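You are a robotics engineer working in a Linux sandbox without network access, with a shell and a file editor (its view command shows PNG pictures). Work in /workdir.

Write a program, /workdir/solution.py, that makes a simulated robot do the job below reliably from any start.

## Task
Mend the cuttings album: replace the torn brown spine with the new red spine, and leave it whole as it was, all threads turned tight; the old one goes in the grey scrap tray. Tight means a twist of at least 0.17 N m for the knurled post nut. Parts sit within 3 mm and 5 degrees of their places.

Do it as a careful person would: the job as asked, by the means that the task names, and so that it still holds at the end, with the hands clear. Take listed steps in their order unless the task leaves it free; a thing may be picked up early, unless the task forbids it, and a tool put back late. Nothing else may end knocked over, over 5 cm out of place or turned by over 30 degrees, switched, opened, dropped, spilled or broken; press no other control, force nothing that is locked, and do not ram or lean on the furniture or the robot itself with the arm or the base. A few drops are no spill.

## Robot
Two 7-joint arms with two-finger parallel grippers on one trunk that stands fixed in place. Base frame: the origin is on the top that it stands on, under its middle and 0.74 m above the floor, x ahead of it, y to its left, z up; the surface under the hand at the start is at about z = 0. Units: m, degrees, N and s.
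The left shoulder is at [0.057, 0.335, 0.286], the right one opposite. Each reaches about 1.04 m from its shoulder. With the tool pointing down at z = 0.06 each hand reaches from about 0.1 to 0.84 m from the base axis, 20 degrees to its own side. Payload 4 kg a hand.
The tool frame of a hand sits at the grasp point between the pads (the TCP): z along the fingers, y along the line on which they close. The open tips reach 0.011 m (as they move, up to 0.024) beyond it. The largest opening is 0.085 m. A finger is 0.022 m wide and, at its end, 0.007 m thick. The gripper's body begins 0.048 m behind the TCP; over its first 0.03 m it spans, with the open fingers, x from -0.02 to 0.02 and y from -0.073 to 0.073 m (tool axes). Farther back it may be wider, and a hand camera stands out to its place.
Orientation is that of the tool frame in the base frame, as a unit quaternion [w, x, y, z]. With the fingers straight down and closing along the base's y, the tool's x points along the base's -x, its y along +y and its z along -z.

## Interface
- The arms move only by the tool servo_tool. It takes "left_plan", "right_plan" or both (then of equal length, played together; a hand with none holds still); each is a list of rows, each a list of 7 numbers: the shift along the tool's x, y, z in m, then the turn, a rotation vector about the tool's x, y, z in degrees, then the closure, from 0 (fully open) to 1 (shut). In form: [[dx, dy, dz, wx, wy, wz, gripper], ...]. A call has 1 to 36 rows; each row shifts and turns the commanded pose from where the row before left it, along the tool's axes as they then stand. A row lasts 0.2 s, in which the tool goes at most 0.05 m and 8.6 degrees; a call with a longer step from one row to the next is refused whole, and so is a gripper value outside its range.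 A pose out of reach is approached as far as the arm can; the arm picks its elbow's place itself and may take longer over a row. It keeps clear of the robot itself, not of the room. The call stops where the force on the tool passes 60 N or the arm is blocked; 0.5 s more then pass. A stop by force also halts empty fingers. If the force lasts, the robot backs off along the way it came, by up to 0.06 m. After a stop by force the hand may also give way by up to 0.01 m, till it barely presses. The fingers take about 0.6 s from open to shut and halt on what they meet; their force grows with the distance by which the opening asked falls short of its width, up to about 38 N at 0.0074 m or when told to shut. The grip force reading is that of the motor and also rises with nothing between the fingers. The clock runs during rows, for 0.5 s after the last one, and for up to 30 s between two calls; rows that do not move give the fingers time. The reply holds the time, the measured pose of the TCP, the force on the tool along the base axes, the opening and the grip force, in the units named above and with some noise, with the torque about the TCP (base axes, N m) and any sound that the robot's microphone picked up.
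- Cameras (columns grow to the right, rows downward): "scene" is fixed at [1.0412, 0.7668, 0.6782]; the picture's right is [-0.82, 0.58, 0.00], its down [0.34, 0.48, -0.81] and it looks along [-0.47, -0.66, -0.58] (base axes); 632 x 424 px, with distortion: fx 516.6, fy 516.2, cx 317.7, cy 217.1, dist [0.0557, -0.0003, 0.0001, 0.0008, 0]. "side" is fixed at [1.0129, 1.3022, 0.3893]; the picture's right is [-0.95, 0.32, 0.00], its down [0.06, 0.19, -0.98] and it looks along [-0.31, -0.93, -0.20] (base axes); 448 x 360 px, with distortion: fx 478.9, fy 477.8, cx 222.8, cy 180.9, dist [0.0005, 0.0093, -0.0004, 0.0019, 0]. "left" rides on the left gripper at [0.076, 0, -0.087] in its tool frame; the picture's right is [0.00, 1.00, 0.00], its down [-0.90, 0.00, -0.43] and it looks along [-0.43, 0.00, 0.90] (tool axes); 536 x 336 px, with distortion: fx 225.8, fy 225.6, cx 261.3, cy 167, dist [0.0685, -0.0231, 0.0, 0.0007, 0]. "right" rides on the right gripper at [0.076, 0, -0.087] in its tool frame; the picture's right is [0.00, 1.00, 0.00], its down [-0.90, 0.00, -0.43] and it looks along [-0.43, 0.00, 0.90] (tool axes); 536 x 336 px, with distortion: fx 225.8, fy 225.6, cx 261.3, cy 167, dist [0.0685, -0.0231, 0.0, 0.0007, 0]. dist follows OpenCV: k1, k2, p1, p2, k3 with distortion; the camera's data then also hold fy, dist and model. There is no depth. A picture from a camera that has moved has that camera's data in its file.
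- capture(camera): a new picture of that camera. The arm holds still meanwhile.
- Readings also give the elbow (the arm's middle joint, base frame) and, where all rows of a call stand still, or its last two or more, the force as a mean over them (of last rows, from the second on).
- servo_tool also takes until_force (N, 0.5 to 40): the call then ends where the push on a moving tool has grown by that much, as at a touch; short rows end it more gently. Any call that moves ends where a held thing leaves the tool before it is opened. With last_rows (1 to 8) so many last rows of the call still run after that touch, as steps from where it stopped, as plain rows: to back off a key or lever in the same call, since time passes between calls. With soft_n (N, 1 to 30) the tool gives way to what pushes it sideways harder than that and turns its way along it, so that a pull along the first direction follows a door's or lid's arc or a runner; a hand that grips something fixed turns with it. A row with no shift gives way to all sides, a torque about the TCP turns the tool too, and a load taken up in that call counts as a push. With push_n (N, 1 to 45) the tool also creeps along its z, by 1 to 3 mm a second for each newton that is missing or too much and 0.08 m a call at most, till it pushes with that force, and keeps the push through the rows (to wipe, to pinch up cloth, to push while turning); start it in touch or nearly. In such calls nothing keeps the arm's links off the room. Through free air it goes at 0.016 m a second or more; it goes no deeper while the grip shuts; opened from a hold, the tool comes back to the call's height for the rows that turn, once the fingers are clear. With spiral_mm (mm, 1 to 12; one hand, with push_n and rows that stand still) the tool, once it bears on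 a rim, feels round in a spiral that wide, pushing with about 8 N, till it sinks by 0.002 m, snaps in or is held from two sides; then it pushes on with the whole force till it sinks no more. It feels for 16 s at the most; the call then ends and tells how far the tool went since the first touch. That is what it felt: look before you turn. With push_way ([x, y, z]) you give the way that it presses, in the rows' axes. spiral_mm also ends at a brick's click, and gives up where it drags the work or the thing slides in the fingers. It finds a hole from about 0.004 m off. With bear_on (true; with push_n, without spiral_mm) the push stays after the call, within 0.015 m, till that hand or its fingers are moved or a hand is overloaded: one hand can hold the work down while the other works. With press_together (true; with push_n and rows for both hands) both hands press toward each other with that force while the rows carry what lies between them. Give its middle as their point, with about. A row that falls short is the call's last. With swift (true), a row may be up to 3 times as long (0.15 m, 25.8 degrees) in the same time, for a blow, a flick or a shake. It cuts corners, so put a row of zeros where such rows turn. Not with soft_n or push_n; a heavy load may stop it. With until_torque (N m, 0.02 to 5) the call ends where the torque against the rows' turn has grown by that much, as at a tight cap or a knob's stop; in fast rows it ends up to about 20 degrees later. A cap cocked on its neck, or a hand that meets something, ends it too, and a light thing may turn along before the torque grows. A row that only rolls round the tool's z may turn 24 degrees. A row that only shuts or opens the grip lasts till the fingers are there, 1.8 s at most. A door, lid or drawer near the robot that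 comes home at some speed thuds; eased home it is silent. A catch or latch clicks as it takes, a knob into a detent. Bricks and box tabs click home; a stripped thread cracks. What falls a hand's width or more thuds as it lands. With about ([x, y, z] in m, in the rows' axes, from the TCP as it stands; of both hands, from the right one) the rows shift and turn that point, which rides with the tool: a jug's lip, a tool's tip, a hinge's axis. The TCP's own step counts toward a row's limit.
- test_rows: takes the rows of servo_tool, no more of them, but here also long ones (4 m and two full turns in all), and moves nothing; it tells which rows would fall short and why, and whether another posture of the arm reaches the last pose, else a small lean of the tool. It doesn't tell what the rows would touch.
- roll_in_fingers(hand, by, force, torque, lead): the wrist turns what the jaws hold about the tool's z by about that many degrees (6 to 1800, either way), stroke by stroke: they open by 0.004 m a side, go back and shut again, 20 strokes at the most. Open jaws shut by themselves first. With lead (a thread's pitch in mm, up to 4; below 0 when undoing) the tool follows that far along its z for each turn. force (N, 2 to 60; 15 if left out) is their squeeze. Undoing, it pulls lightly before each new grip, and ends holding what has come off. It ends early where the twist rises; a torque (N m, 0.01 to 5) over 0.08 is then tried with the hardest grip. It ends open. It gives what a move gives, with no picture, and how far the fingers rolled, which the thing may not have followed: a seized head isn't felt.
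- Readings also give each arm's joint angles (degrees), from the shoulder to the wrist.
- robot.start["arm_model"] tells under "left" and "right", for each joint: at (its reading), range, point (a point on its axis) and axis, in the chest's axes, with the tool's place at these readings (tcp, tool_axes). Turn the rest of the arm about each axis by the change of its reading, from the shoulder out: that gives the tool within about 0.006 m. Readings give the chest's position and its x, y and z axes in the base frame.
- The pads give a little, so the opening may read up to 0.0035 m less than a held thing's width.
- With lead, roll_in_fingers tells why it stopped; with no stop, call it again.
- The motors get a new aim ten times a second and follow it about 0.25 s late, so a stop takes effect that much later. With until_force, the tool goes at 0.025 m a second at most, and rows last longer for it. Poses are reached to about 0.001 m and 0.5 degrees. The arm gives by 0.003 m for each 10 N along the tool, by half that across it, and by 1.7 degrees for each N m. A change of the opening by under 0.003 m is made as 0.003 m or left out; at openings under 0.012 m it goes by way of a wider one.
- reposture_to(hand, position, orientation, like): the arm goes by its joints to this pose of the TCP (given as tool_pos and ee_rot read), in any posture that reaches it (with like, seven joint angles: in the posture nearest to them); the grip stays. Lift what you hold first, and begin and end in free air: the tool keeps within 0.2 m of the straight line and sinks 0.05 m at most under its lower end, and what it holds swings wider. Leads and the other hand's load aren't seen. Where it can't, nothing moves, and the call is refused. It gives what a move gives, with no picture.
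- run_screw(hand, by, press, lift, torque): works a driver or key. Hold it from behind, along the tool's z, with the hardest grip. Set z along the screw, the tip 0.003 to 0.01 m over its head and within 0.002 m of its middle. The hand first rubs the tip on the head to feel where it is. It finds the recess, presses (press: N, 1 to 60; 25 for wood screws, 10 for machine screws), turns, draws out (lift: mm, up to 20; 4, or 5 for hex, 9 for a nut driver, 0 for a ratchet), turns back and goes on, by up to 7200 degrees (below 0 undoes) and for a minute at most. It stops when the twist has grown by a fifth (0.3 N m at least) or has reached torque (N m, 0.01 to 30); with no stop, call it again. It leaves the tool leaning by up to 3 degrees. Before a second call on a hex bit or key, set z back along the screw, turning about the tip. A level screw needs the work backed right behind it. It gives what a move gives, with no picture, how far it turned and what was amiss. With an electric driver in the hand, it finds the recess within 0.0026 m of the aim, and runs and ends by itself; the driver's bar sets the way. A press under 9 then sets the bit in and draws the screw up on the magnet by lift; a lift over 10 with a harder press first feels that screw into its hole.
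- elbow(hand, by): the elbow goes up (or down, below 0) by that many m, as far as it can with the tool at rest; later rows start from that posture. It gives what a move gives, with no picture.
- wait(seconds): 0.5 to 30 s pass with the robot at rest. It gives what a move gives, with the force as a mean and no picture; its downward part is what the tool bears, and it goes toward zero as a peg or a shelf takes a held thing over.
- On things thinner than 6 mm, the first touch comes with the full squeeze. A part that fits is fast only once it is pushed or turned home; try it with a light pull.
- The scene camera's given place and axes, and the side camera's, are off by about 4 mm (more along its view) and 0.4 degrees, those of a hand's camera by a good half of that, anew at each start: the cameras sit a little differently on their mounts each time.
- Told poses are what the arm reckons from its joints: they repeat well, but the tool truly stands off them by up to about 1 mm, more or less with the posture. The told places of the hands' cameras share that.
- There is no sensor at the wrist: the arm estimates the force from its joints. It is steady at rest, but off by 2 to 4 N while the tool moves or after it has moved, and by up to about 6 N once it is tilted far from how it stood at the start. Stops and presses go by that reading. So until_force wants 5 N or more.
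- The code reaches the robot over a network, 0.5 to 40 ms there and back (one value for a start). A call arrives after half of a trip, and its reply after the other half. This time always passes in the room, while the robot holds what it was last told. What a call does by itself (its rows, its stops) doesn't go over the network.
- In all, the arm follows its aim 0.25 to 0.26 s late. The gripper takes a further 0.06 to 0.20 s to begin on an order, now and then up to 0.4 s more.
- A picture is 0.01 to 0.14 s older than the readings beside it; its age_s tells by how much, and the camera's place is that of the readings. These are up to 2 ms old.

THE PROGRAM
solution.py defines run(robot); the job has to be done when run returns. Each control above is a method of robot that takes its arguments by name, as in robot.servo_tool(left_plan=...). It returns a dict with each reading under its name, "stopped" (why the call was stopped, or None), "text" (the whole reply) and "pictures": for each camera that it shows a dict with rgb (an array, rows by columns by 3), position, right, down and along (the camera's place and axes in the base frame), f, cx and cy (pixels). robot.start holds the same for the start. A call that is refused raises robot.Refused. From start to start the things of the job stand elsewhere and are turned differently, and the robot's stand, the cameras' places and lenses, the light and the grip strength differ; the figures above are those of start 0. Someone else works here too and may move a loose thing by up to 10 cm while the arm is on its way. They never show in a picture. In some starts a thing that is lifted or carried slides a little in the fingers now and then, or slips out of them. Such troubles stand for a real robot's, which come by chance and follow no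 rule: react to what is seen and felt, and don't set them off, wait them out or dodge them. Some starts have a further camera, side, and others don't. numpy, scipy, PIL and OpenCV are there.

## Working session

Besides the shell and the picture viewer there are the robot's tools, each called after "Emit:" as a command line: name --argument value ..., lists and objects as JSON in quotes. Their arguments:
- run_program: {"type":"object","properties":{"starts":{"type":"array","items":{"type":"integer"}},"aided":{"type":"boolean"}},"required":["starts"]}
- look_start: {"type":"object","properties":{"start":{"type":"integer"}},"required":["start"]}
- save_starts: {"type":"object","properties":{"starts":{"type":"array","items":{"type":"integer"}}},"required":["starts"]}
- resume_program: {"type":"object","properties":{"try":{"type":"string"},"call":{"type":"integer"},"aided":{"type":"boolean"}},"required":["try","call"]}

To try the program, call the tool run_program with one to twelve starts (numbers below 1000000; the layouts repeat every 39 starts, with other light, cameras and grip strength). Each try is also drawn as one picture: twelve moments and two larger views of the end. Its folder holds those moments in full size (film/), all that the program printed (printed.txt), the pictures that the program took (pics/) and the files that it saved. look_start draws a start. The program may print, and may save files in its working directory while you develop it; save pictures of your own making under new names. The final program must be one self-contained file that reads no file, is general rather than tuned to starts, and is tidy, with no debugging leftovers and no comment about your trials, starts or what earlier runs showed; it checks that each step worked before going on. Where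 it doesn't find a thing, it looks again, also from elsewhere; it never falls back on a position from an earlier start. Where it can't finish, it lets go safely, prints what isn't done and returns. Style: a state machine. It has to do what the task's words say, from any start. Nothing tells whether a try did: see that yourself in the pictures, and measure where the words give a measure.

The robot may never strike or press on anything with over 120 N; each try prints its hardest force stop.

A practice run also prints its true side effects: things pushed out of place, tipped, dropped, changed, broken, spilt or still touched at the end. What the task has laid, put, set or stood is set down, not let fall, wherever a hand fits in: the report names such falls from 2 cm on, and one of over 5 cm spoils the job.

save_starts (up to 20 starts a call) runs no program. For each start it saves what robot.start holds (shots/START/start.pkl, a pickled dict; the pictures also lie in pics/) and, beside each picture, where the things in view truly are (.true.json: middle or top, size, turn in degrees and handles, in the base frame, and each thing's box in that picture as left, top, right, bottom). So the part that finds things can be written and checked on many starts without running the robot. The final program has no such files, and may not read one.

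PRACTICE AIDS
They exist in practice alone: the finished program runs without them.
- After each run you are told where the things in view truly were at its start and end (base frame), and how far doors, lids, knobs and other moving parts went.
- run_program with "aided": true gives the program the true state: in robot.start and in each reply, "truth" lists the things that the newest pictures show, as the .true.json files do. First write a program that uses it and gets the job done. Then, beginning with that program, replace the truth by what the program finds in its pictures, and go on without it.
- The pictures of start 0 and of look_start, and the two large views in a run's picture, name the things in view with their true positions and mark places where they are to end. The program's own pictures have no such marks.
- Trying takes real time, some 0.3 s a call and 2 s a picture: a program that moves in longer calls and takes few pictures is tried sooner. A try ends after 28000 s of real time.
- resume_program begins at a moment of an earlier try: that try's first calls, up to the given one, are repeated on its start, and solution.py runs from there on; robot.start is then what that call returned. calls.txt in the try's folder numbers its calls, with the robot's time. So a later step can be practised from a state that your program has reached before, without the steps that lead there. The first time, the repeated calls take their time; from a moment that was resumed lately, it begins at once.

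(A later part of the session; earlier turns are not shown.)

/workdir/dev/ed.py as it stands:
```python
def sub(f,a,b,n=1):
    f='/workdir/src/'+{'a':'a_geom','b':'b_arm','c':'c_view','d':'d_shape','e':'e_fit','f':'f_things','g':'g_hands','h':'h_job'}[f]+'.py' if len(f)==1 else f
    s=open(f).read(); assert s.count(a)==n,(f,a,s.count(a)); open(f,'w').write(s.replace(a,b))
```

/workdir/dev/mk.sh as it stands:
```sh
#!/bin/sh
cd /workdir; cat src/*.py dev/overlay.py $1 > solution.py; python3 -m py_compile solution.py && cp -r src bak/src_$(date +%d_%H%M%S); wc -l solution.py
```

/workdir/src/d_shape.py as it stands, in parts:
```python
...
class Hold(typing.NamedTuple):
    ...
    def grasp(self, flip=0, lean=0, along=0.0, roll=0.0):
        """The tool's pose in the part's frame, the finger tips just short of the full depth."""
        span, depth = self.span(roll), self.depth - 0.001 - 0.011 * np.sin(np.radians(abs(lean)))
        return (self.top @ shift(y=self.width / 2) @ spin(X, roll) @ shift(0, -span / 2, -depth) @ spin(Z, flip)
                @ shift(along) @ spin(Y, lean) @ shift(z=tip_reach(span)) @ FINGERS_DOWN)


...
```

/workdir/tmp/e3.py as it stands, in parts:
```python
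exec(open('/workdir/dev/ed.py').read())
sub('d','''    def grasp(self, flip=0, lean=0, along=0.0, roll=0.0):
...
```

```bash
cd /workdir && sed -n '/^25[7-9] /,/^26[4-5] /p' runs/020_start109/moves.txt | cut -c1-230; echo; sed -n '/^28[2-3] /,/^289 /p' runs/020_start109/moves.txt | cut -c1-230; for s in 101 112 80 111 92; do echo == $s; grep -av "fit[0-9]" runs/020_start$s/log.txt | sed -n '/FIT_SPINE/,/held/p' | head -8| cut -c1-150; done
```

```text
257 673.0 servo l n2 | 581.1 263.1 54.5 y96.1 p0.5 r19.8 | e -0.1 0.2 -0.1 y-0.1 p0.1 r0.2 | J [ 1 59 -9 62  3 78 76] el [0.42 0.33 0.5 ] F [0.5, 0.1, 1.0] w59.5 ["left joints allow a turn about the tool's z of: [120.0, -290.0]"]
258 673.7 servo l n1 | 581.8 262.6 54.3 y96.3 p0.5 r19.8 | e 0.4 -0.5 -0.1 y-0.2 p0.1 r0.2 | J [ 1 59 -9 62  3 78 76] el [0.42 0.33 0.5 ] F [0.6, -0.3, -0.6] w59.5 ["left joints allow a turn about the tool's z of: [120.0, -290.0]"
259 674.5 servo l n1 | 581.1 263.1 53.6 y95.7 p0.5 r20.5 | e -0.2 -0.1 0.8 y0.3 p-0.0 r-0.4 | J [ 1 59 -9 61  3 80 76] el [0.42 0.33 0.5 ] F [0.8, -1.4, -0.5] w59.5 ["left joints allow a turn about the tool's z of: [120.0, -290.0]
260 675.2 servo l n1 | 580.9 263.1 55.4 y95.7 p0.5 r19.7 | e -0.2 0.7 -0.9 y0.3 p-0.1 r0.3 | J [ 1 59 -9 62  3 78 76] el [0.42 0.33 0.51] F [2.2, -0.1, -0.1] w59.5 ["left joints allow a turn about the tool's z of: [120.0, -290.0]"
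261 678.8 servo l n15 | 573.6 261.6 33.7 y96.1 p0.2 r20.4 | e 0.6 0.2 -6.2 y-0.2 p-0.2 r-0.3 | J [ 1 60 -9 64  3 76 76] el [0.42 0.33 0.5 ] F [1.1, -0.4, 2.7] w59.5 ["left joints allow a turn about the tool's z of: [130.0, -290.0]
262 679.8 servo l n1 | 573.9 261.7 34.5 y96.1 p0.2 r20.4 | e -0.1 -0.0 -0.9 y0.0 p0.0 r0.0 | J [ 1 60 -9 64  3 76 76] el [0.42 0.33 0.5 ] F [0.0, -1.4, 2.5] w54.0 ["left joints allow a turn about the tool's z of: [130.0, -290.0]"]
263 681.5 servo l n4 | 573.9 261.8 34.5 y96.2 p0.5 r20.4 | e 0.5 0.2 -7.1 y-0.1 p0.2 r-0.3 | J [ 1 60 -9 64  3 76 76] el [0.42 0.33 0.5 ] F [0.5, -0.6, 2.6] w54.0 ["left joints allow a turn about the tool's z of: [130.0, -290.0]",
264 683.2 servo l n5 | 571.7 261.7 77.9 y96.2 p0.1 r19.2 | e 0.1 0.3 -0.4 y0.1 p0.3 r0.3 | J [ 1 55 -9 65  3 79 75] el [0.41 0.33 0.53] F [2.5, -0.6, -0.8] w53.5 ["left joints allow a turn about the tool's z of: [130.0, -290.0]"]

282 702.5 servo l n1 | 585.5 223.1 54.0 y95.8 p-0.0 r20.4 | e 0.7 0.2 -0.2 y0.4 p-0.2 r-0.1 | J [  4  61 -10  59   3  81  72] el [0.43 0.31 0.49] F [1.8, 0.3, -0.1] w60.0 ["left joints allow a turn about the tool's z of: [120.0, -
283 703.3 servo l n1 | 584.9 224.9 52.6 y96.4 p-0.0 r20.4 | e -1.2 0.1 1.2 y-0.2 p0.1 r-0.1 | J [  4  61 -10  59   3  81  72] el [0.43 0.31 0.49] F [2.0, -0.7, 1.0] w60.0 ["left joints allow a turn about the tool's z of: [120.0, -
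284 707.3 servo l n14 | 578.2 222.1 32.8 y96.1 p0.1 r20.4 | e 0.9 -0.3 -6.2 y0.1 p0.0 r-0.1 | J [  4  62 -10  61   4  77  72] el [0.43 0.31 0.49] F [1.8, -0.8, 1.0] w60.0 ["left joints allow a turn about the tool's z of: [130.0, -
285 708.3 servo l n1 | 578.1 222.1 32.6 y96.1 p0.1 r20.4 | e -0.0 0.0 0.2 y0.0 p0.0 r0.0 | J [  4  62 -10  61   4  77  72] el [0.43 0.31 0.49] F [2.2, -1.4, 1.3] w54.0 ["left joints allow a turn about the tool's z of: [130.0, -280
286 709.6 servo l n4 | 576.5 223.3 29.8 y96.1 p-0.2 r19.7 | e -0.5 0.1 -2.8 y-0.0 p-0.2 r0.6 | J [  4  61 -10  63   4  76  72] el [0.43 0.31 0.49] F [1.2, -1.4, 3.9] w54.0 ["left joints allow a turn about the tool's z of: [130.0, 
287 710.7 servo l n1 | 576.5 223.3 30.1 y96.1 p0.2 r19.8 | e -0.0 0.1 -0.3 y0.2 p0.4 r-0.1 | J [  4  61 -10  63   4  76  72] el [0.43 0.31 0.49] F [1.3, 0.6, 6.9] w47.5 ["left joints allow a turn about the tool's z of: [130.0, -28
288 717.4 servo l n27 | 574.2 222.3 78.5 y96.1 p0.1 r20.2 | e 0.7 0.8 4.8 y-0.0 p-0.0 r-0.3 | J [  4  57 -11  62   3  81  72] el [0.41 0.31 0.52] F [1.0, 0.1, -2.0] w47.5 ["left joints allow a turn about the tool's z of: [130.0, -
289 719.4 servo l n6 | 567.1 221.0 113.9 y96.2 p-0.5 r-20.3 | e 0.5 0.4 -0.5 y0.1 p-0.4 r0.3 | J [ 18  31   2 109  19  22  51] el [0.27 0.27 0.65] F [0.9, 1.2, -0.4] w47.5 ["left joints allow a turn about the tool's z of: [160.0, 
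== 101
 634.0 #236 FIT_SPINE
 650.5 #249   identify red spine True loose 467.2 245.2 17.7 y104.0 p0.0 r-40.4 cpu6
 650.5 #249   plan red spine left (180, 0, 0)
 672.6 #263    servo l  stopped in row 13 (left hand): the force on the tool changed by as muc z33.8 w60.4 F [-0.7, 0.4, -1.0] J3,7 19 -131
 674.9 #265    servo l  stopped in row 4 (left hand): the force on the tool changed by as much z34.5 w53.1 F [-0.3, 1.0, -1.3] J3,7 20 -130
 676.5 #266   plan red spine left (0, 0, -0.04)
 696.1 #280    servo l  stopped in row 15 (left hand): the force on the tool changed by as muc z33.3 w60.4 F [-1.1, -1.6, -1.2] J3,7 -14 -32
 698.2 #282   around red spine -0.3 -0.9 1.5 y-0.3 p0.2 r0.1
== 112
 640.2 #244 FIT_SPINE
 656.7 #257   identify red spine True loose 623.3 336.1 18.7 y-87.7 p-0.2 r-39.0 cpu7
 656.7 #257   plan red spine left (0, 0, 0)
 679.0 #272   around red spine -0.1 -1.5 1.5 y-0.0 p-0.1 r0.6
 687.7 #276   held red spine True 0.6 5.1 -10.6 y-0.3 p-0.3 r-20.7 w47.5
 700.7 #288 FIT_SPINE
 700.7 #288   plan red spine left (0, 0, 0)
 710.9 #298   around red spine 0.6 0.2 -0.4 y0.2 p0.1 r0.1
== 80
 632.5 #247 FIT_SPINE
 649.5 #260   identify red spine True loose 605.0 467.1 16.8 y-89.1 p0.1 r-32.0 cpu7
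 649.5 #260   plan red spine left (0, 0, 0)
 661.9 #270   around red spine 0.8 -0.4 1.2 y-0.3 p-0.0 r-0.2
 670.2 #274   held red spine True -1.0 4.4 -11.2 y-0.0 p-1.1 r-18.1 w46.8
 683.3 #286 FIT_SPINE
 683.3 #286   plan red spine left (0, 0, 0)
 693.0 #296   around red spine 0.1 -0.0 0.1 y0.1 p-0.1 r-0.2
== 111
 621.0 #243 FIT_SPINE
 638.8 #257   identify red spine True loose 546.3 410.8 19.3 y-90.3 p0.3 r-39.8 cpu23
 638.8 #257   plan red spine left (0, 0, 0)
 665.8 #266    servo l  stopped in row 14 (left hand): the force on the tool changed by as muc z34.2 w60.0 F [-0.4, 0.9, 0.9] J3,7 19 -72
 668.0 #268   around red spine -0.2 -0.9 2.6 y0.0 p0.0 r0.1
 676.8 #272   held red spine True -0.1 5.0 -10.4 y-0.1 p-0.6 r-20.0 w47.5
 690.1 #284 FIT_SPINE
 690.1 #284   plan red spine left (0, 0, 0)
== 92
 617.1 #237 FIT_SPINE
 630.2 #247   identify red spine True loose 577.6 262.1 17.9 y-97.1 p-0.1 r-39.6 cpu23
 630.2 #247   plan red spine left (180, 0, 0)
 658.4 #256    servo l  stopped in row 15 (left hand): the force on the tool changed by as muc z33.8 w60.5 F [-0.1, 1.8, 1.3] J3,7 -8 86
 660.8 #258   around red spine 0.2 -1.3 2.5 y-0.1 p0.1 r0.1
 669.4 #262   held red spine True 0.3 -4.9 -11.3 y-179.5 p1.2 r-20.4 w47.5
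 682.7 #274 FIT_SPINE
 682.7 #274   plan red spine left (0, 0, 0)
```

```bash
cd /workdir && cat dev/drop.py dev/ed.py && python3 - <<'E'
exec(open('dev/ed.py').read())
sub('d','''        """The tool's pose in the part's frame, the finger tips just short of the full depth."""
        span, depth = self.span(roll), self.depth - 0.001 - 0.011 * np.sin(np.radians(abs(lean)))
''','''        """The tool's pose in the part's frame, the finger tips' lowest corner just short of the full depth."""
        span, depth = self.span(roll), self.depth - 0.001 - np.sin(np.radians([abs(lean), roll])) @ [0.011, 0.006]
''')
E
sh dev/mk.sh dev/drop.py; python3 dev/mock.py 23 31 | cut -c1-200
```

```text
# ================================================================ dev: practise recovery by letting parts go at random
_RNG = [None]; _MODE = [None]; _DROPS = collections.Counter()
def _lifting(self, part, grasp):
    if _RNG[0] is None: _RNG[0] = np.random.default_rng(int(abs(self.album.pose[:3].sum()) * 1e7))
    r = _RNG[0]; _MODE[0] = None
    if sum(_DROPS.values()) < 7 and _DROPS[part] < 2 and r.random() < (0.6 if part.shape.height > 0.02 else 0.42):
        _MODE[0] = r.choice(['hoist', 'carry', 'end'], p=[.1, .78, .12])
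_wrap(Hands, 'lift', before=_lifting)
_play = Arm.play
def _dropping(self, poses, **o):
    r, m = _RNG[0], _MODE[0]
    if self.load and m and len(poses) > 2:
        way = poses[-1][:3, 3] - self.pose[:3, 3]; k = None
        if m == 'hoist' and o and way[2] > 0: k = r.integers(len(poses) // 2, len(poses))
        if m == 'carry' and not o and np.hypot(*way[:2]) > 0.015 and r.random() < 0.6: k = r.integers(1, len(poses))
        if m != 'hoist' and o and way[2] < 0 and self.load.shape is not NUT: k = 1
        if k is not None:
            _MODE[0] = None; part, asked = self.load, self.asked; _DROPS[part] += 1
            _play(self, list(poses[:k]), **o)
            _log('  DROP', part.name, m, 'in album frame', _ps(inverse(_J[0].eyes.album.pose) @ part.pose))
            self.load = None; self.asked = self.opening + 0.007; _play(self, [self.pose]); _play(self, [self.pose])
            self.asked = asked; self.load = part; _play(self, [self.pose])
            return _play(self, list(poses[k:]), **o)
    return _play(self, poses, **o)
Arm.play = _dropping
def sub(f,a,b,n=1):
    f='/workdir/src/'+{'a':'a_geom','b':'b_arm','c':'c_view','d':'d_shape','e':'e_fit','f':'f_things','g':'g_hands','h':'h_job'}[f]+'.py' if len(f)==1 else f
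    s=open(f).read(); assert s.count(a)==n,(f,a,s.count(a)); open(f,'w').write(s.replace(a,b))
1569 solution.py
23 J6 18..102 oth 0.27 t938 long 0.724 short 0.323 tw 132 base 0.30 leaf 0.02 ham 0.30 wall 0.20 nut:r nut:r bar:r str:r bro:r red:ld20 red:r str:r bar:r nut:r nut:r {'eaflet': 'FIT_SPINE'}
31 J6 32..102 oth 0.27 t922 long 0.724 short 0.426 tw 115 base 0.30 leaf 0.09 ham 0.05 wall 0.21 nut:l nut:r bar:r str:r bro:r red:ld20 red:r str:r bar:r nut:r nut:r 
```

Emit:
run_program --starts '[120,122,125,128,132,135,139,140,142,147,151,153]' --aided true

```text
start 120: the program ran to its end; ended at 1453 s after 693 calls; force stops 0; side effects: none; picture: runs/021_start120/film.png
truly, at the start (base frame, m): green album block middle [0.586, -0.083, 0.03], turned 102.0 degrees; new red spine middle [0.415, 0.238, 0.007], turned -74.0 degrees; packing strip middle [0.651, -0.069, 0.043], turned 102.0 degrees; brass clamp bar middle [0.651, -0.069, 0.05], turned 102.0 degrees; knurled post nut middle [0.666, -0.142, 0.059], turned 102.0 degrees; knurled post nut middle [0.635, 0.004, 0.059], turned 102.0 degrees; torn brown spine middle [0.652, -0.068, 0.023], turned 102.0 degrees; grey scrap tray top [0.551, -0.429, 0.004], turned 94.0 degrees; album leaflet middle [0.242, -0.019, 0.133], turned 103.0 degrees; spine rest middle [0.491, 0.224, 0.018], turned 91.0 degrees; grey scrap tray middle [0.551, -0.429, 0.015], turned 94.0 degrees; red patch plug middle [0.281, 0.383, 0.007], turned 90.0 degrees
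truly, at the end (base frame, m): green album block middle [0.586, -0.082, 0.03], turned 102.0 degrees; new red spine middle [0.652, -0.068, 0.023], turned 102.0 degrees; packing strip middle [0.65, -0.068, 0.043], turned 102.0 degrees; brass clamp bar middle [0.65, -0.068, 0.05], turned 103.0 degrees; knurled post nut middle [0.666, -0.141, 0.059], turned -31.0 degrees; knurled post nut middle [0.634, 0.005, 0.059], turned -15.0 degrees; torn brown spine middle [0.548, -0.437, 0.008], turned 90.0 degrees; grey scrap tray top [0.549, -0.43, 0.004], turned 93.0 degrees; white patch lead middle [0.394, 0.46, 0.003]; white patch plug middle [0.281, 0.478, 0.007], turned 90.0 degrees; white patch plug middle [0.281, 0.444, 0.007], turned 90.0 degrees; red patch plug middle [0.281, 0.417, 0.007], turned 90.0 degrees; red patch lead middle [0.394, 0.399, 0.003]; red patch plug middle [0.281, 0.383, 0.007], turned 90.0 degrees; album leaflet middle [0.242, -0.019, 0.133], turned 103.0 degrees; small yellow t-shirt middle [0.302, -0.603, 0.043], its own corners (two of the hem, then the upper outer ends) [[0.364, -0.615, 0.007], [0.285, -0.628, 0.007], [0.278, -0.535, 0.026], [0.357, -0.66, 0.006]], the middle of its top edge [0.211, -0.549, 0.006], 15% lying open
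532 Trouble while taking the post nuts off: the post nut slipped out of the fingers.
640 Trouble while taking the packing strip off: the packing strip slipped out of the fingers.
715 Trouble while putting the brown spine in the tray: the brown spine slipped out of the fingers.
847 Trouble while fitting the red spine: the red spine slipped out of the fingers.
966 Trouble while putting the packing strip back: the packing strip slipped out of the fingers.
1453 The album is mended.

start 122: the program ran to its end; ended at 1487 s after 736 calls; force stops 0; side effects: none; picture: runs/021_start122/film.png
truly, at the start (base frame, m): green album block middle [0.468, 0.178, 0.03], turned 74.0 degrees; new red spine middle [0.54, 0.517, 0.024], turned 92.0 degrees; packing strip middle [0.532, 0.159, 0.043], turned 74.0 degrees; brass clamp bar middle [0.532, 0.159, 0.05], turned 74.0 degrees; knurled post nut middle [0.511, 0.087, 0.059], turned 74.0 degrees; knurled post nut middle [0.553, 0.231, 0.059], turned 74.0 degrees; torn brown spine middle [0.533, 0.159, 0.023], turned 74.0 degrees; grey scrap tray top [0.535, -0.128, 0.004], turned 97.0 degrees; grey scrap tray middle [0.535, -0.128, 0.015], turned 97.0 degrees; album leaflet middle [0.218, 0.045, 0.133], turned 90.0 degrees; spine rest middle [0.505, 0.5, 0.018], turned 76.0 degrees; small yellow t-shirt middle [0.302, -0.353, 0.043], its own corners (two of the hem, then the upper outer ends) [[0.364, -0.365, 0.007], [0.285, -0.378, 0.007], [0.278, -0.285, 0.026], [0.357, -0.41, 0.006]], the middle of its top edge [0.211, -0.299, 0.006], 15% lying open; small linen hamper middle [0.305, -0.352, 0.045], turned 90.0 degrees
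truly, at the end (base frame, m): green album block middle [0.468, 0.176, 0.03], turned 73.0 degrees; new red spine middle [0.533, 0.157, 0.023], turned 73.0 degrees; packing strip middle [0.531, 0.158, 0.043], turned 73.0 degrees; brass clamp bar middle [0.531, 0.157, 0.05], turned 74.0 degrees; knurled post nut middle [0.51, 0.086, 0.059], turned 10.0 degrees; knurled post nut middle [0.553, 0.229, 0.059], turned -67.0 degrees; torn brown spine middle [0.542, -0.129, 0.008], turned 97.0 degrees; grey scrap tray top [0.535, -0.128, 0.004], turned 97.0 degrees; small yellow t-shirt middle [0.302, -0.353, 0.043], its own corners (two of the hem, then the upper outer ends) [[0.364, -0.365, 0.007], [0.285, -0.378, 0.007], [0.278, -0.285, 0.026], [0.357, -0.41, 0.006]], the middle of its top edge [0.211, -0.299, 0.006], 15% lying open; small linen hamper middle [0.305, -0.352, 0.045], turned 90.0 degrees; spine rest middle [0.502, 0.501, 0.018], turned 76.0 degrees; red patch plug middle [0.281, 0.633, 0.007], turned 90.0 degrees; red patch lead middle [0.394, 0.649, 0.003]; red patch plug middle [0.281, 0.667, 0.007], turned 90.0 degrees; white patch plug middle [0.281, 0.694, 0.007], turned 90.0 degrees; white patch lead middle [0.394, 0.71, 0.003]
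486 Trouble while taking the post nuts off: the post nut slipped out of the fingers.
525 Trouble while taking the post nuts off: the post nut slipped out of the fingers.
658 Trouble while putting the brown spine in the tray: the brown spine slipped out of the fingers.
781 Trouble while fitting the red spine: the red spine slipped out of the fingers.
948 Trouble while putting the packing strip back: the packing strip slipped out of the fingers.
1487 The album is mended.

start 125: the program ran to its end; ended at 1419 s after 728 calls; force stops 0; side effects: none; picture: runs/021_start125/film.png
truly, at the start (base frame, m): green album block middle [0.567, 0.009, 0.03], turned 86.0 degrees; new red spine middle [0.516, 0.309, 0.026], turned 93.0 degrees; packing strip middle [0.633, 0.004, 0.043], turned 86.0 degrees; brass clamp bar middle [0.633, 0.004, 0.05], turned 86.0 degrees; knurled post nut middle [0.628, -0.071, 0.059], turned 86.0 degrees; knurled post nut middle [0.639, 0.079, 0.059], turned 86.0 degrees; torn brown spine middle [0.635, 0.004, 0.023], turned 86.0 degrees; grey scrap tray top [0.55, -0.291, 0.004], turned 74.0 degrees; grey scrap tray middle [0.55, -0.291, 0.015], turned 74.0 degrees; spine rest middle [0.514, 0.309, 0.018], turned 93.0 degrees; album leaflet middle [0.204, 0.056, 0.133], turned 97.0 degrees; small yellow t-shirt middle [0.302, -0.503, 0.043], its own corners (two of the hem, then the upper outer ends) [[0.365, -0.515, 0.007], [0.286, -0.527, 0.007], [0.279, -0.435, 0.026], [0.357, -0.56, 0.006]], the middle of its top edge [0.211, -0.449, 0.006], 15% lying open; small linen hamper middle [0.305, -0.502, 0.045], turned 90.0 degrees; red patch lead middle [0.394, 0.5, 0.003]; red patch plug middle [0.281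, 0.483, 0.007], turned 90.0 degrees
truly, at the end (base frame, m): green album block middle [0.567, 0.007, 0.03], turned 86.0 degrees; new red spine middle [0.635, 0.002, 0.023], turned 86.0 degrees; packing strip middle [0.633, 0.002, 0.043], turned 86.0 degrees; brass clamp bar middle [0.633, 0.002, 0.05], turned 86.0 degrees; knurled post nut middle [0.627, -0.072, 0.059], turned -53.0 degrees; knurled post nut middle [0.639, 0.077, 0.059], turned -49.0 degrees; torn brown spine middle [0.56, -0.294, 0.008], turned 74.0 degrees; grey scrap tray top [0.55, -0.291, 0.004], turned 74.0 degrees; red patch lead middle [0.394, 0.5, 0.003]; red patch plug middle [0.281, 0.517, 0.007], turned 90.0 degrees; red patch plug middle [0.281, 0.483, 0.007], turned 90.0 degrees; white patch plug middle [0.281, 0.544, 0.007], turned 90.0 degrees; white patch lead middle [0.394, 0.56, 0.003]; white patch plug middle [0.281, 0.578, 0.007], turned 90.0 degrees; small yellow t-shirt middle [0.302, -0.503, 0.043], its own corners (two of the hem, then the upper outer ends) [[0.365, -0.515, 0.007], [0.286, -0.527, 0.007], [0.279, -0.435, 0.026], [0.357, -0.56, 0.006]], the middle of its top edge [0.211, -0.449, 0.006], 15% lying open; small linen hamper middle [0.305, -0.502, 0.045], turned 90.0 degrees
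truly, parts that move: blue mailer right front ear turns from 90 (shut) to 0 (open) degrees: -0 at the start, -0 to -0 on the way, -0 at the end
280 Trouble while taking the post nuts off: the post nut slipped out of the fingers.
544 Trouble while taking the post nuts off: the post nut slipped out of the fingers.
606 Trouble while taking the clamp bar off: the clamp bar slipped out of the fingers.
674 Trouble while taking the packing strip off: the packing strip slipped out of the fingers.
833 Trouble while fitting the red spine: the red spine slipped out of the fingers.
885 Trouble while putting the packing strip back: the packing strip slipped out of the fingers.
962 Trouble while turning the post nuts tight: the post nut slipped out of the fingers.
1418 The album is mended.

start 128: the program ran to its end; ended at 1778 s after 886 calls; force stops 0; side effects: none; picture: runs/021_start128/film.png
truly, at the start (base frame, m): green album block middle [0.62, 0.037, 0.03], turned 97.0 degrees; new red spine middle [0.57, 0.321, 0.004], turned -72.0 degrees; packing strip middle [0.686, 0.045, 0.043], turned 97.0 degrees; brass clamp bar middle [0.686, 0.045, 0.05], turned 97.0 degrees; knurled post nut middle [0.695, -0.029, 0.059], turned 97.0 degrees; knurled post nut middle [0.676, 0.12, 0.059], turned 97.0 degrees; torn brown spine middle [0.687, 0.045, 0.023], turned 97.0 degrees; grey scrap tray top [0.541, -0.278, 0.004], turned 73.0 degrees; album leaflet middle [0.204, -0.016, 0.133], turned 79.0 degrees; grey scrap tray middle [0.541, -0.278, 0.015], turned 73.0 degrees; spine rest middle [0.471, 0.311, 0.018], turned 89.0 degrees
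truly, at the end (base frame, m): green album block middle [0.619, 0.037, 0.03], turned 97.0 degrees; new red spine middle [0.686, 0.045, 0.023], turned 97.0 degrees; packing strip middle [0.685, 0.044, 0.043], turned 97.0 degrees; brass clamp bar middle [0.685, 0.044, 0.05], turned 97.0 degrees; knurled post nut middle [0.694, -0.03, 0.059], turned -24.0 degrees; knurled post nut middle [0.676, 0.119, 0.059], turned -158.0 degrees; torn brown spine middle [0.546, -0.281, 0.008], turned 73.0 degrees; grey scrap tray top [0.542, -0.279, 0.004], turned 73.0 degrees; red patch lead middle [0.394, 0.5, 0.003]; red patch plug middle [0.281, 0.483, 0.007], turned 90.0 degrees; red patch plug middle [0.281, 0.517, 0.007], turned 90.0 degrees; white patch plug middle [0.281, 0.544, 0.007], turned 90.0 degrees; white patch lead middle [0.394, 0.56, 0.003]; white patch plug middle [0.281, 0.578, 0.007], turned 90.0 degrees; small yellow t-shirt middle [0.302, -0.503, 0.043], its own corners (two of the hem, then the upper outer ends) [[0.365, -0.515, 0.007], [0.286, -0.527, 0.007], [0.279, -0.435, 0.026], [0.357, -0.56, 0.006]], the middle of its top edge [0.211, -0.449, 0.006], 15% lying open; album leaflet middle [0.204, -0.016, 0.133], turned 79.0 degrees
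600 Trouble while taking the packing strip off: the packing strip slipped out of the fingers.
668 Trouble while putting the brown spine in the tray: the brown spine slipped out of the fingers.
760 Trouble while putting the brown spine in the tray: the brown spine slipped out of the fingers.
909 Trouble while fitting the red spine: the red spine slipped out of the fingers.
987 Trouble while fitting the red spine: the red spine slipped out of the fingers.
1243 Trouble while turning the post nuts tight: the post nut slipped out of the fingers.
1316 Trouble while turning the post nuts tight: there is no nut between the fingers.
1778 The album is mended.

start 132: the program ran to its end; ended at 1594 s after 1068 calls; force stops 2, the hardest at 76 N; side effects: none; picture: runs/021_start132/film.png
truly, at the start (base frame, m): green album block middle [0.441, 0.008, 0.03], turned 90.0 degrees; new red spine middle [0.568, 0.315, 0.023], turned 59.0 degrees; packing strip middle [0.507, 0.009, 0.043], turned 90.0 degrees; brass clamp bar middle [0.507, 0.009, 0.05], turned 90.0 degrees; knurled post nut middle [0.507, -0.066, 0.059], turned 90.0 degrees; knurled post nut middle [0.506, 0.084, 0.059], turned 90.0 degrees; torn brown spine middle [0.508, 0.009, 0.023], turned 90.0 degrees; grey scrap tray top [0.536, -0.328, 0.004], turned 90.0 degrees; grey scrap tray middle [0.536, -0.328, 0.015], turned 90.0 degrees; album leaflet middle [0.169, 0.047, 0.133], turned 94.0 degrees; spine rest middle [0.524, 0.32, 0.018], turned 80.0 degrees; small yellow t-shirt middle [0.302, -0.503, 0.043], its own corners (two of the hem, then the upper outer ends) [[0.365, -0.515, 0.007], [0.286, -0.527, 0.007], [0.279, -0.435, 0.026], [0.357, -0.56, 0.006]], the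 middle of its top edge [0.211, -0.449, 0.006], 15% lying open; small linen hamper middle [0.305, -0.502, 0.045], turned 90.0 degrees
truly, at the end (base frame, m): green album block middle [0.441, 0.009, 0.03], turned 90.0 degrees; new red spine middle [0.509, 0.01, 0.023], turned 90.0 degrees; packing strip middle [0.506, 0.01, 0.043], turned 90.0 degrees; brass clamp bar middle [0.506, 0.009, 0.05], turned 90.0 degrees; knurled post nut middle [0.41, -0.077, 0.037], turned -46.0 degrees; knurled post nut middle [0.55, 0.082, 0.005], turned -52.0 degrees; torn brown spine middle [0.543, -0.331, 0.008], turned 91.0 degrees; grey scrap tray top [0.536, -0.328, 0.004], turned 90.0 degrees; red patch lead middle [0.394, 0.5, 0.003]; red patch plug middle [0.281, 0.483, 0.007], turned 90.0 degrees; red patch plug middle [0.281, 0.517, 0.007], turned 90.0 degrees; white patch plug middle [0.281, 0.544, 0.007], turned 90.0 degrees; white patch lead middle [0.394, 0.56, 0.003]; white patch plug middle [0.281, 0.578, 0.007], turned 90.0 degrees; small yellow t-shirt middle [0.302, -0.503, 0.043], its own corners (two of the hem, then the upper outer ends) [[0.365, -0.515, 0.007], [0.286, -0.527, 0.007], [0.279, -0.435, 0.026], [0.357, -0.56, 0.006]], the middle of its top edge [0.211, -0.449, 0.006], 15% lying open; small linen hamper middle [0.305, -0.502, 0.045], turned 90.0 degrees
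270 Trouble while taking the post nuts off: the post nut slipped out of the fingers.
407 Trouble while taking the post nuts off: the post nut slipped out of the fingers.
661 Trouble while taking the post nuts off: the post nut slipped out of the fingers.
788 Trouble while taking the packing strip off: the packing strip slipped out of the fingers.
959 Trouble while fitting the red spine: the red spine slipped out of the fingers.
1217 Trouble while putting the packing strip back: the packing strip slipped out of the fingers.
1256 Trouble while putting the clamp bar back: the clamp bar slipped out of the fingers.
1370 Trouble while turning the post nuts tight: there is no nut between the fingers.
1459 Trouble while turning the post nuts tight: the right arm did not get through: it fell short.
1462 Trouble while clearing the hand after trouble: the right arm did not get through: it fell short.
1486 Trouble while turning the post nuts tight: the left arm did not get through: it fell short.
1490 Trouble while clearing the hand after trouble: the left arm did not get through: it fell short.
1510 Trouble while turning the post nuts tight: the left arm did not get through: stopped in row 1 (left hand): the force on the tool passed its limit at 76 N (the readings are from after the stop); the commanded pose is now the measured one.
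1548 Trouble while turning the post nuts tight: the right arm did not get through: stopped in row 1 (right hand): the force on the tool passed its limit at 66 N (the readings are from after the stop); the commanded pose is now the measured one.
1581 Trouble while turning the post nuts tight: the left arm did not get through: it fell short.
1585 Trouble while clearing the hand after trouble: the left arm did not get through: it fell short.
1585 Not done: turning the post nuts tight; checking the finished album.

start 135: the program ran to its end; ended at 1050 s after 550 calls; force stops 0; side effects: ca leaflet on the floor; picture: runs/021_start135/film.png
truly, at the start (base frame, m): green album block middle [0.603, -0.101, 0.03], turned 99.0 degrees; new red spine middle [0.577, 0.204, 0.004], turned 101.0 degrees; packing strip middle [0.668, -0.091, 0.043], turned 99.0 degrees; brass clamp bar middle [0.668, -0.091, 0.05], turned 99.0 degrees; knurled post nut middle [0.68, -0.165, 0.059], turned 99.0 degrees; knurled post nut middle [0.657, -0.017, 0.059], turned 99.0 degrees; torn brown spine middle [0.67, -0.091, 0.023], turned 99.0 degrees; grey scrap tray top [0.52, -0.394, 0.004], turned 90.0 degrees; spine rest middle [0.464, 0.208, 0.018], turned 97.0 degrees; album leaflet middle [0.202, 0.016, 0.133], turned 86.0 degrees; grey scrap tray middle [0.52, -0.394, 0.015], turned 90.0 degrees; red patch lead middle [0.394, 0.4, 0.003]; red patch plug middle [0.281, 0.383, 0.007], turned 90.0 degrees; red patch plug middle [0.281, 0.417, 0.007], turned 90.0 degrees; small yellow t-shirt middle [0.302, -0.603, 0.043], its own corners (two of the hem, then the upper outer ends) [[0.365, -0.615, 0.007], [0.286, -0.627, 0.007], [0.279, -0.535, 0.026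], [0.357, -0.66, 0.006]], the middle of its top edge [0.211, -0.549, 0.006], 15% lying open; white patch lead middle [0.394, 0.46, 0.003]
truly, at the end (base frame, m): green album block middle [0.603, -0.102, 0.03], turned 99.0 degrees; new red spine middle [0.577, 0.204, 0.004], turned 101.0 degrees; packing strip middle [0.608, -0.1, 0.035], turned 99.0 degrees; brass clamp bar middle [0.539, -0.111, 0.036], turned 99.0 degrees; knurled post nut middle [0.587, -0.191, 0.037], turned 84.0 degrees; knurled post nut middle [0.561, -0.023, 0.037], turned 99.0 degrees; torn brown spine middle [0.67, -0.092, 0.023], turned 99.0 degrees; grey scrap tray top [0.52, -0.394, 0.004], turned 90.0 degrees; white patch lead middle [0.394, 0.46, 0.003]; white patch plug middle [0.281, 0.478, 0.007], turned 90.0 degrees; white patch plug middle [0.281, 0.444, 0.007], turned 90.0 degrees; red patch plug middle [0.281, 0.417, 0.007], turned 90.0 degrees; red patch lead middle [0.394, 0.4, 0.003]; red patch plug middle [0.281, 0.383, 0.007], turned 90.0 degrees; grey scrap tray middle [0.52, -0.394, 0.015], turned 90.0 degrees; small yellow t-shirt middle [0.302, -0.603, 0.043], its own corners (two of the hem, then the upper outer ends) [[0.365, -0.615, 0.007], [0.286, -0.627, 0.007], [0.279, -0.535, 0.026], [0.357, -0.66, 0.006]], the middle of its top edge [0.211, -0.549, 0.006], 15% lying open
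625 Trouble while putting the brown spine in the tray: the scrap tray is nowhere to be seen.
678 Trouble while putting the brown spine in the tray: the scrap tray is nowhere to be seen.
733 Trouble while putting the brown spine in the tray: the scrap tray is nowhere to be seen.
789 Trouble while putting the brown spine in the tray: the scrap tray is nowhere to be seen.
836 Trouble while putting the brown spine in the tray: the scrap tray is nowhere to be seen.
891 Trouble while putting the brown spine in the tray: the scrap tray is nowhere to be seen.
943 Trouble while putting the brown spine in the tray: the scrap tray is nowhere to be seen.
997 Trouble while putting the brown spine in the tray: the scrap tray is nowhere to be seen.
1049 Trouble while putting the brown spine in the tray: the scrap tray is nowhere to be seen.
1049 Not done: putting the brown spine in the tray; fitting the red spine; putting the packing strip back; putting the clamp bar back; turning the post nuts tight; checking the finished album.

start 139: the program ran to its end; ended at 1380 s after 647 calls; force stops 0; side effects: none; picture: runs/021_start139/film.png
truly, at the start (base frame, m): green album block middle [0.316, 0.125, 0.03], turned -166.0 degrees; new red spine middle [-0.046, 0.223, 0.023], turned -172.0 degrees; packing strip middle [0.3, 0.189, 0.043], turned -166.0 degrees; brass clamp bar middle [0.3, 0.189, 0.05], turned -166.0 degrees; knurled post nut middle [0.372, 0.208, 0.059], turned -166.0 degrees; knurled post nut middle [0.227, 0.171, 0.059], turned -166.0 degrees; torn brown spine middle [0.299, 0.191, 0.023], turned -166.0 degrees; grey scrap tray top [0.676, 0.177, 0.004], turned -179.0 degrees; album leaflet middle [0.406, -0.171, 0.133],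 turned -165.0 degrees
truly, at the end (base frame, m): green album block middle [0.316, 0.126, 0.03], turned -166.0 degrees; new red spine middle [0.299, 0.191, 0.023], turned -166.0 degrees; packing strip middle [0.3, 0.189, 0.043], turned -166.0 degrees; brass clamp bar middle [0.299, 0.19, 0.05], turned -166.0 degrees; knurled post nut middle [0.372, 0.208, 0.059], turned 125.0 degrees; knurled post nut middle [0.227, 0.171, 0.059], turned 62.0 degrees; torn brown spine middle [0.677, 0.184, 0.008], turned -179.0 degrees; grey scrap tray top [0.676, 0.177, 0.004], turned -179.0 degrees; album leaflet middle [0.406, -0.171, 0.133], turned -165.0 degrees
514 Trouble while taking the post nuts off: the post nut slipped out of the fingers.
610 Trouble while taking the clamp bar off: the clamp bar slipped out of the fingers.
663 Trouble while taking the packing strip off: the packing strip slipped out of the fingers.
837 Trouble while putting the packing strip back: the packing strip slipped out of the fingers.
880 Trouble while putting the clamp bar back: the clamp bar slipped out of the fingers.
1380 The album is mended.

start 140: the program ran to its end; ended at 1423 s after 680 calls; force stops 0; side effects: none; picture: runs/021_start140/film.png
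truly, at the start (base frame, m): green album block middle [0.621, -0.099, 0.03], turned 83.0 degrees; new red spine middle [0.479, 0.249, 0.007], turned 104.0 degrees; packing strip middle [0.687, -0.107, 0.043], turned 83.0 degrees; brass clamp bar middle [0.687, -0.107, 0.05], turned 83.0 degrees; knurled post nut middle [0.678, -0.181, 0.059], turned 83.0 degrees; knurled post nut middle [0.695, -0.032, 0.059], turned 83.0 degrees; torn brown spine middle [0.688, -0.107, 0.023], turned 83.0 degrees; grey scrap tray top [0.507, -0.429, 0.004], turned 80.0 degrees; spine rest middle [0.521, 0.238, 0.018], turned 104.0 degrees; album leaflet middle [0.26, -0.01, 0.133], turned 71.0 degrees; grey scrap tray middle [0.507, -0.429, 0.015], turned 80.0 degrees; red patch lead middle [0.394, 0.399, 0.003]; small yellow t-shirt middle [0.302, -0.603, 0.043], its own corners (two of the hem, then the upper outer ends) [[0.364, -0.615, 0.007], [0.285, -0.628, 0.007], [0.278, -0.535, 0.026], [0.357, -0.66, 0.006]], the middle of its top edge [0.211, -0.549, 0.006], 15% lying open; small linen hamper middle [0.305, -0.602, 0.045], turned 90.0 degrees
truly, at the end (base frame, m): green album block middle [0.622, -0.1, 0.03], turned 83.0 degrees; new red spine middle [0.689, -0.108, 0.023], turned 83.0 degrees; packing strip middle [0.687, -0.108, 0.043], turned 83.0 degrees; brass clamp bar middle [0.688, -0.107, 0.05], turned 83.0 degrees; knurled post nut middle [0.678, -0.182, 0.059], turned -41.0 degrees; knurled post nut middle [0.696, -0.033, 0.059], turned -43.0 degrees; torn brown spine middle [0.514, -0.431, 0.008], turned 80.0 degrees; grey scrap tray top [0.507, -0.429, 0.004], turned 80.0 degrees; white patch lead middle [0.394, 0.46, 0.003]; white patch plug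 middle [0.281, 0.478, 0.007], turned 90.0 degrees; white patch plug middle [0.281, 0.444, 0.007], turned 90.0 degrees; red patch plug middle [0.281, 0.417, 0.007], turned 90.0 degrees; red patch lead middle [0.394, 0.399, 0.003]; red patch plug middle [0.281, 0.383, 0.007], turned 90.0 degrees; album leaflet middle [0.26, -0.01, 0.133], turned 71.0 degrees; grey scrap tray middle [0.507, -0.429, 0.015], turned 80.0 degrees
583 Trouble while taking the packing strip off: the packing strip slipped out of the fingers.
845 Trouble while putting the packing strip back: the packing strip slipped out of the fingers.
923 Trouble while turning the post nuts tight: the post nut slipped out of the fingers.
1178 Trouble while turning the post nuts tight: the post nut slipped out of the fingers.
1423 The album is mended.

start 142: the program ran to its end; ended at 1731 s after 859 calls; force stops 0; side effects: none; picture: runs/021_start142/film.png
truly, at the start (base frame, m): green album block middle [0.317, 0.139, 0.03], turned 164.0 degrees; new red spine middle [0.009, 0.143, 0.026], turned 160.0 degrees; packing strip middle [0.335, 0.202, 0.043], turned 164.0 degrees; brass clamp bar middle [0.335, 0.202, 0.05], turned 164.0 degrees; knurled post nut middle [0.407, 0.182, 0.059], turned 164.0 degrees; knurled post nut middle [0.263, 0.223, 0.059], turned 164.0 degrees; torn brown spine middle [0.336, 0.204, 0.023], turned 164.0 degrees; grey scrap tray top [0.69, 0.194, 0.004], turned 165.0 degrees; album leaflet middle [0.427, -0.173, 0.133], turned 168.0 degrees; grey scrap tray middle [0.69, 0.194, 0.015], turned 165.0 degrees
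truly, at the end (base frame, m): green album block middle [0.317, 0.139, 0.03], turned 164.0 degrees; new red spine middle [0.335, 0.204, 0.023], turned 164.0 degrees; packing strip middle [0.334, 0.204, 0.043], turned 164.0 degrees; brass clamp bar middle [0.334, 0.204, 0.05], turned 164.0 degrees; knurled post nut middle [0.407, 0.183, 0.059], turned 41.0 degrees; knurled post nut middle [0.263, 0.223, 0.059], turned 29.0 degrees; torn brown spine middle [0.695, 0.196, 0.008], turned 164.0 degrees; grey scrap tray top [0.69, 0.196, 0.004], turned 164.0 degrees; album leaflet middle [0.427, -0.173, 0.133], turned 168.0 degrees
508 Trouble while taking the post nuts off: the post nut slipped out of the fingers.
586 Trouble while taking the clamp bar off: the clamp bar slipped out of the fingers.
696 Trouble while putting the brown spine in the tray: the brown spine slipped out of the fingers.
768 Trouble while putting the brown spine in the tray: the brown spine slipped out of the fingers.
908 Trouble while fitting the red spine: the red spine slipped out of the fingers.
973 Trouble while fitting the red spine: the red spine slipped out of the fingers.
1433 Trouble while turning the post nuts tight: the post nut slipped out of the fingers.
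1731 The album is mended.

start 147: the program ran to its end; ended at 1578 s after 858 calls; force stops 0; side effects: none; picture: runs/021_start147/film.png
truly, at the start (base frame, m): green album block middle [0.594, -0.071, 0.03], turned 105.0 degrees; new red spine middle [0.566, 0.226, 0.023], turned 48.0 degrees; packing strip middle [0.658, -0.054, 0.043], turned 105.0 degrees; brass clamp bar middle [0.658, -0.054, 0.05], turned 105.0 degrees; knurled post nut middle [0.678, -0.126, 0.059], turned 105.0 degrees; knurled post nut middle [0.638, 0.018, 0.059], turned 105.0 degrees; torn brown spine middle [0.66, -0.053, 0.023], turned 105.0 degrees; grey scrap tray top [0.516, -0.383, 0.004], turned 93.0 degrees; grey scrap tray middle [0.516, -0.383, 0.015], turned 93.0 degrees; spine rest middle [0.516, 0.223, 0.018], turned 67.0 degrees; album leaflet middle [0.259, -0.019, 0.133], turned 72.0 degrees; red patch lead middle [0.394, 0.399, 0.003]; small yellow t-shirt middle [0.302, -0.603, 0.043], its own corners (two of the hem, then the upper outer ends) [[0.364, -0.615, 0.007], [0.285, -0.628, 0.007], [0.278, -0.535, 0.026], [0.357, -0.66, 0.006]], the middle of its top edge [0.211, -0.549, 0.006], 15% lying open; small linen hamper middle [0.305, -0.602, 0.045], turned 90.0 degrees; red patch plug middle [0.281, 0.383, 0.007], turned 90.0 degrees; red patch plug middle [0.281, 0.417, 0.007], turned 90.0 degrees
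truly, at the end (base frame, m): green album block middle [0.594, -0.071, 0.03], turned 105.0 degrees; new red spine middle [0.66, -0.054, 0.023], turned 105.0 degrees; packing strip middle [0.658, -0.054, 0.043], turned 105.0 degrees; brass clamp bar middle [0.659, -0.054, 0.05], turned 105.0 degrees; knurled post nut middle [0.678, -0.127, 0.059], turned -7.0 degrees; knurled post nut middle [0.639, 0.018, 0.059], turned -24.0 degrees; torn brown spine middle [0.506, -0.393, 0.008], turned 91.0 degrees; grey scrap tray top [0.517, -0.383, 0.004], turned 93.0 degrees; white patch lead middle [0.394, 0.46, 0.003]; white patch plug middle [0.281, 0.478, 0.007], turned 90.0 degrees; white patch plug middle [0.281, 0.444, 0.007], turned 90.0 degrees; red patch plug middle [0.281, 0.417, 0.007], turned 90.0 degrees; red patch lead middle [0.394, 0.399, 0.003]; red patch plug middle [0.281, 0.383, 0.007], turned 90.0 degrees; album leaflet middle [0.259, -0.019, 0.133], turned 72.0 degrees; grey scrap tray middle [0.517, -0.383, 0.015], turned 93.0 degrees
275 Trouble while taking the post nuts off: the post nut slipped out of the fingers.
590 Trouble while taking the clamp bar off: the clamp bar slipped out of the fingers.
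665 Trouble while taking the packing strip off: the packing strip slipped out of the fingers.
729 Trouble while putting the brown spine in the tray: the brown spine slipped out of the fingers.
799 Trouble while putting the brown spine in the tray: the brown spine slipped out of the fingers.
878 Trouble while putting the brown spine in the tray: the brown spine slipped out of the fingers.
1113 Trouble while turning the post nuts tight: the post nut slipped out of the fingers.
1578 The album is mended.

start 151: the program ran to its end; ended at 1561 s after 807 calls; force stops 0; side effects: none; picture: runs/021_start151/film.png
truly, at the start (base frame, m): green album block middle [0.572, 0.038, 0.03], turned 88.0 degrees; new red spine middle [0.611, 0.335, 0.007], turned -88.0 degrees; packing strip middle [0.638, 0.036, 0.043], turned 88.0 degrees; brass clamp bar middle [0.638, 0.036, 0.05], turned 88.0 degrees; knurled post nut middle [0.635, -0.039, 0.059], turned 88.0 degrees; knurled post nut middle [0.641, 0.111, 0.059], turned 88.0 degrees; torn brown spine middle [0.64, 0.036, 0.023], turned 88.0 degrees; grey scrap tray top [0.546, -0.311, 0.004], turned 85.0 degrees; album leaflet middle [0.243, 0.001, 0.133], turned 71.0 degrees; spine rest middle [0.511, 0.347, 0.018], turned 68.0 degrees; grey scrap tray middle [0.546, -0.311, 0.015], turned 85.0 degrees
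truly, at the end (base frame, m): green album block middle [0.573, 0.038, 0.03], turned 88.0 degrees; new red spine middle [0.641, 0.037, 0.023], turned 89.0 degrees; packing strip middle [0.639, 0.036, 0.043], turned 89.0 degrees; brass clamp bar middle [0.639, 0.036, 0.05], turned 89.0 degrees; knurled post nut middle [0.637, -0.039, 0.059], turned -155.0 degrees; knurled post nut middle [0.641, 0.111, 0.059], turned -34.0 degrees; torn brown spine middle [0.553, -0.314, 0.008], turned 85.0 degrees; grey scrap tray top [0.546, -0.311, 0.004], turned 85.0 degrees; red patch lead middle [0.394, 0.5, 0.003]; red patch plug middle [0.281, 0.483, 0.007], turned 90.0 degrees; red patch plug middle [0.281, 0.517, 0.007], turned 90.0 degrees; white patch plug middle [0.281, 0.544, 0.007], turned 90.0 degrees; white patch lead middle [0.394, 0.56, 0.003]; white patch plug middle [0.281, 0.578, 0.007], turned 90.0 degrees; small yellow t-shirt middle [0.302, -0.503, 0.043], its own corners (two of the hem, then the upper outer ends) [[0.365, -0.515, 0.007], [0.286, -0.527, 0.007], [0.279, -0.435, 0.026], [0.357, -0.56, 0.006]], the middle of its top edge [0.211, -0.449, 0.006], 15% lying open; small linen hamper middle [0.305, -0.502, 0.045], turned 90.0 degrees
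290 Trouble while taking the post nuts off: the post nut slipped out of the fingers.
614 Trouble while taking the packing strip off: the packing strip slipped out of the fingers.
758 Trouble while fitting the red spine: the red spine slipped out of the fingers.
839 Trouble while fitting the red spine: the red spine slipped out of the fingers.
902 Trouble while putting the packing strip back: the packing strip slipped out of the fingers.
1211 Trouble while turning the post nuts tight: the post nut slipped out of the fingers.
1283 Trouble while turning the post nuts tight: there is no nut between the fingers.
1562 The album is mended.

start 153: the program ran to its end; ended at 1342 s after 645 calls; force stops 0; side effects: none; picture: runs/021_start153/film.png
truly, at the start (base frame, m): green album block middle [0.547, -0.004, 0.03], turned 82.0 degrees; new red spine middle [0.433, 0.348, 0.022], turned -99.0 degrees; packing strip middle [0.612, -0.013, 0.043], turned 82.0 degrees; brass clamp bar middle [0.612, -0.013, 0.05], turned 82.0 degrees; knurled post nut middle [0.601, -0.087, 0.059], turned 82.0 degrees; knurled post nut middle [0.623, 0.061, 0.059], turned 82.0 degrees; torn brown spine middle [0.614, -0.013, 0.023], turned 82.0 degrees; grey scrap tray top [0.501, -0.325, 0.004], turned 93.0 degrees; grey scrap tray middle [0.501, -0.325, 0.015], turned 93.0 degrees; spine rest middle [0.46, 0.347, 0.018], turned 79.0 degrees; album leaflet middle [0.182, -0.026, 0.133], turned 87.0 degrees; small yellow t-shirt middle [0.252, -0.503, 0.043], its own corners (two of the hem, then the upper outer ends) [[0.315, -0.515, 0.007], [0.236, -0.528, 0.007], [0.229, -0.435, 0.026], [0.307, -0.56, 0.006]], the middle of its top edge [0.161, -0.449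, 0.006], 15% lying open; small linen hamper middle [0.255, -0.502, 0.045], turned 90.0 degrees
truly, at the end (base frame, m): green album block middle [0.545, -0.005, 0.03], turned 82.0 degrees; new red spine middle [0.612, -0.015, 0.023], turned 81.0 degrees; packing strip middle [0.61, -0.015, 0.043], turned 81.0 degrees; brass clamp bar middle [0.61, -0.015, 0.05], turned 82.0 degrees; knurled post nut middle [0.599, -0.089, 0.059], turned -52.0 degrees; knurled post nut middle [0.621, 0.059, 0.059], turned -36.0 degrees; torn brown spine middle [0.509, -0.325, 0.008], turned 92.0 degrees; grey scrap tray top [0.501, -0.325, 0.004], turned 93.0 degrees; red patch lead middle [0.344, 0.5, 0.003]; white patch lead middle [0.344, 0.56, 0.003]; red patch plug middle [0.231, 0.483, 0.007], turned 90.0 degrees; red patch plug middle [0.231, 0.517, 0.007], turned 90.0 degrees; white patch plug middle [0.231, 0.544, 0.007], turned 90.0 degrees; white patch plug middle [0.231, 0.578, 0.007], turned 90.0 degrees; small yellow t-shirt middle [0.252, -0.503, 0.043], its own corners (two of the hem, then the upper outer ends) [[0.315, -0.515, 0.007], [0.236, -0.528, 0.007], [0.229, -0.435, 0.026], [0.307, -0.56, 0.006]], the middle of its top edge [0.161, -0.449, 0.006], 15% lying open; spine rest middle [0.46, 0.347, 0.018], turned 79.0 degrees
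truly, parts that move: blue mailer right front ear turns from 90 (shut) to 0 (open) degrees: -0 at the start, -0 to -0 on the way, -0 at the end
286 Trouble while taking the post nuts off: the post nut slipped out of the fingers.
334 Trouble while taking the post nuts off: the post nut slipped out of the fingers.
630 Trouble while taking the clamp bar off: something is in the way of the clamp bar.
679 Trouble while taking the packing strip off: the packing strip slipped out of the fingers.
1342 The album is mended.
```

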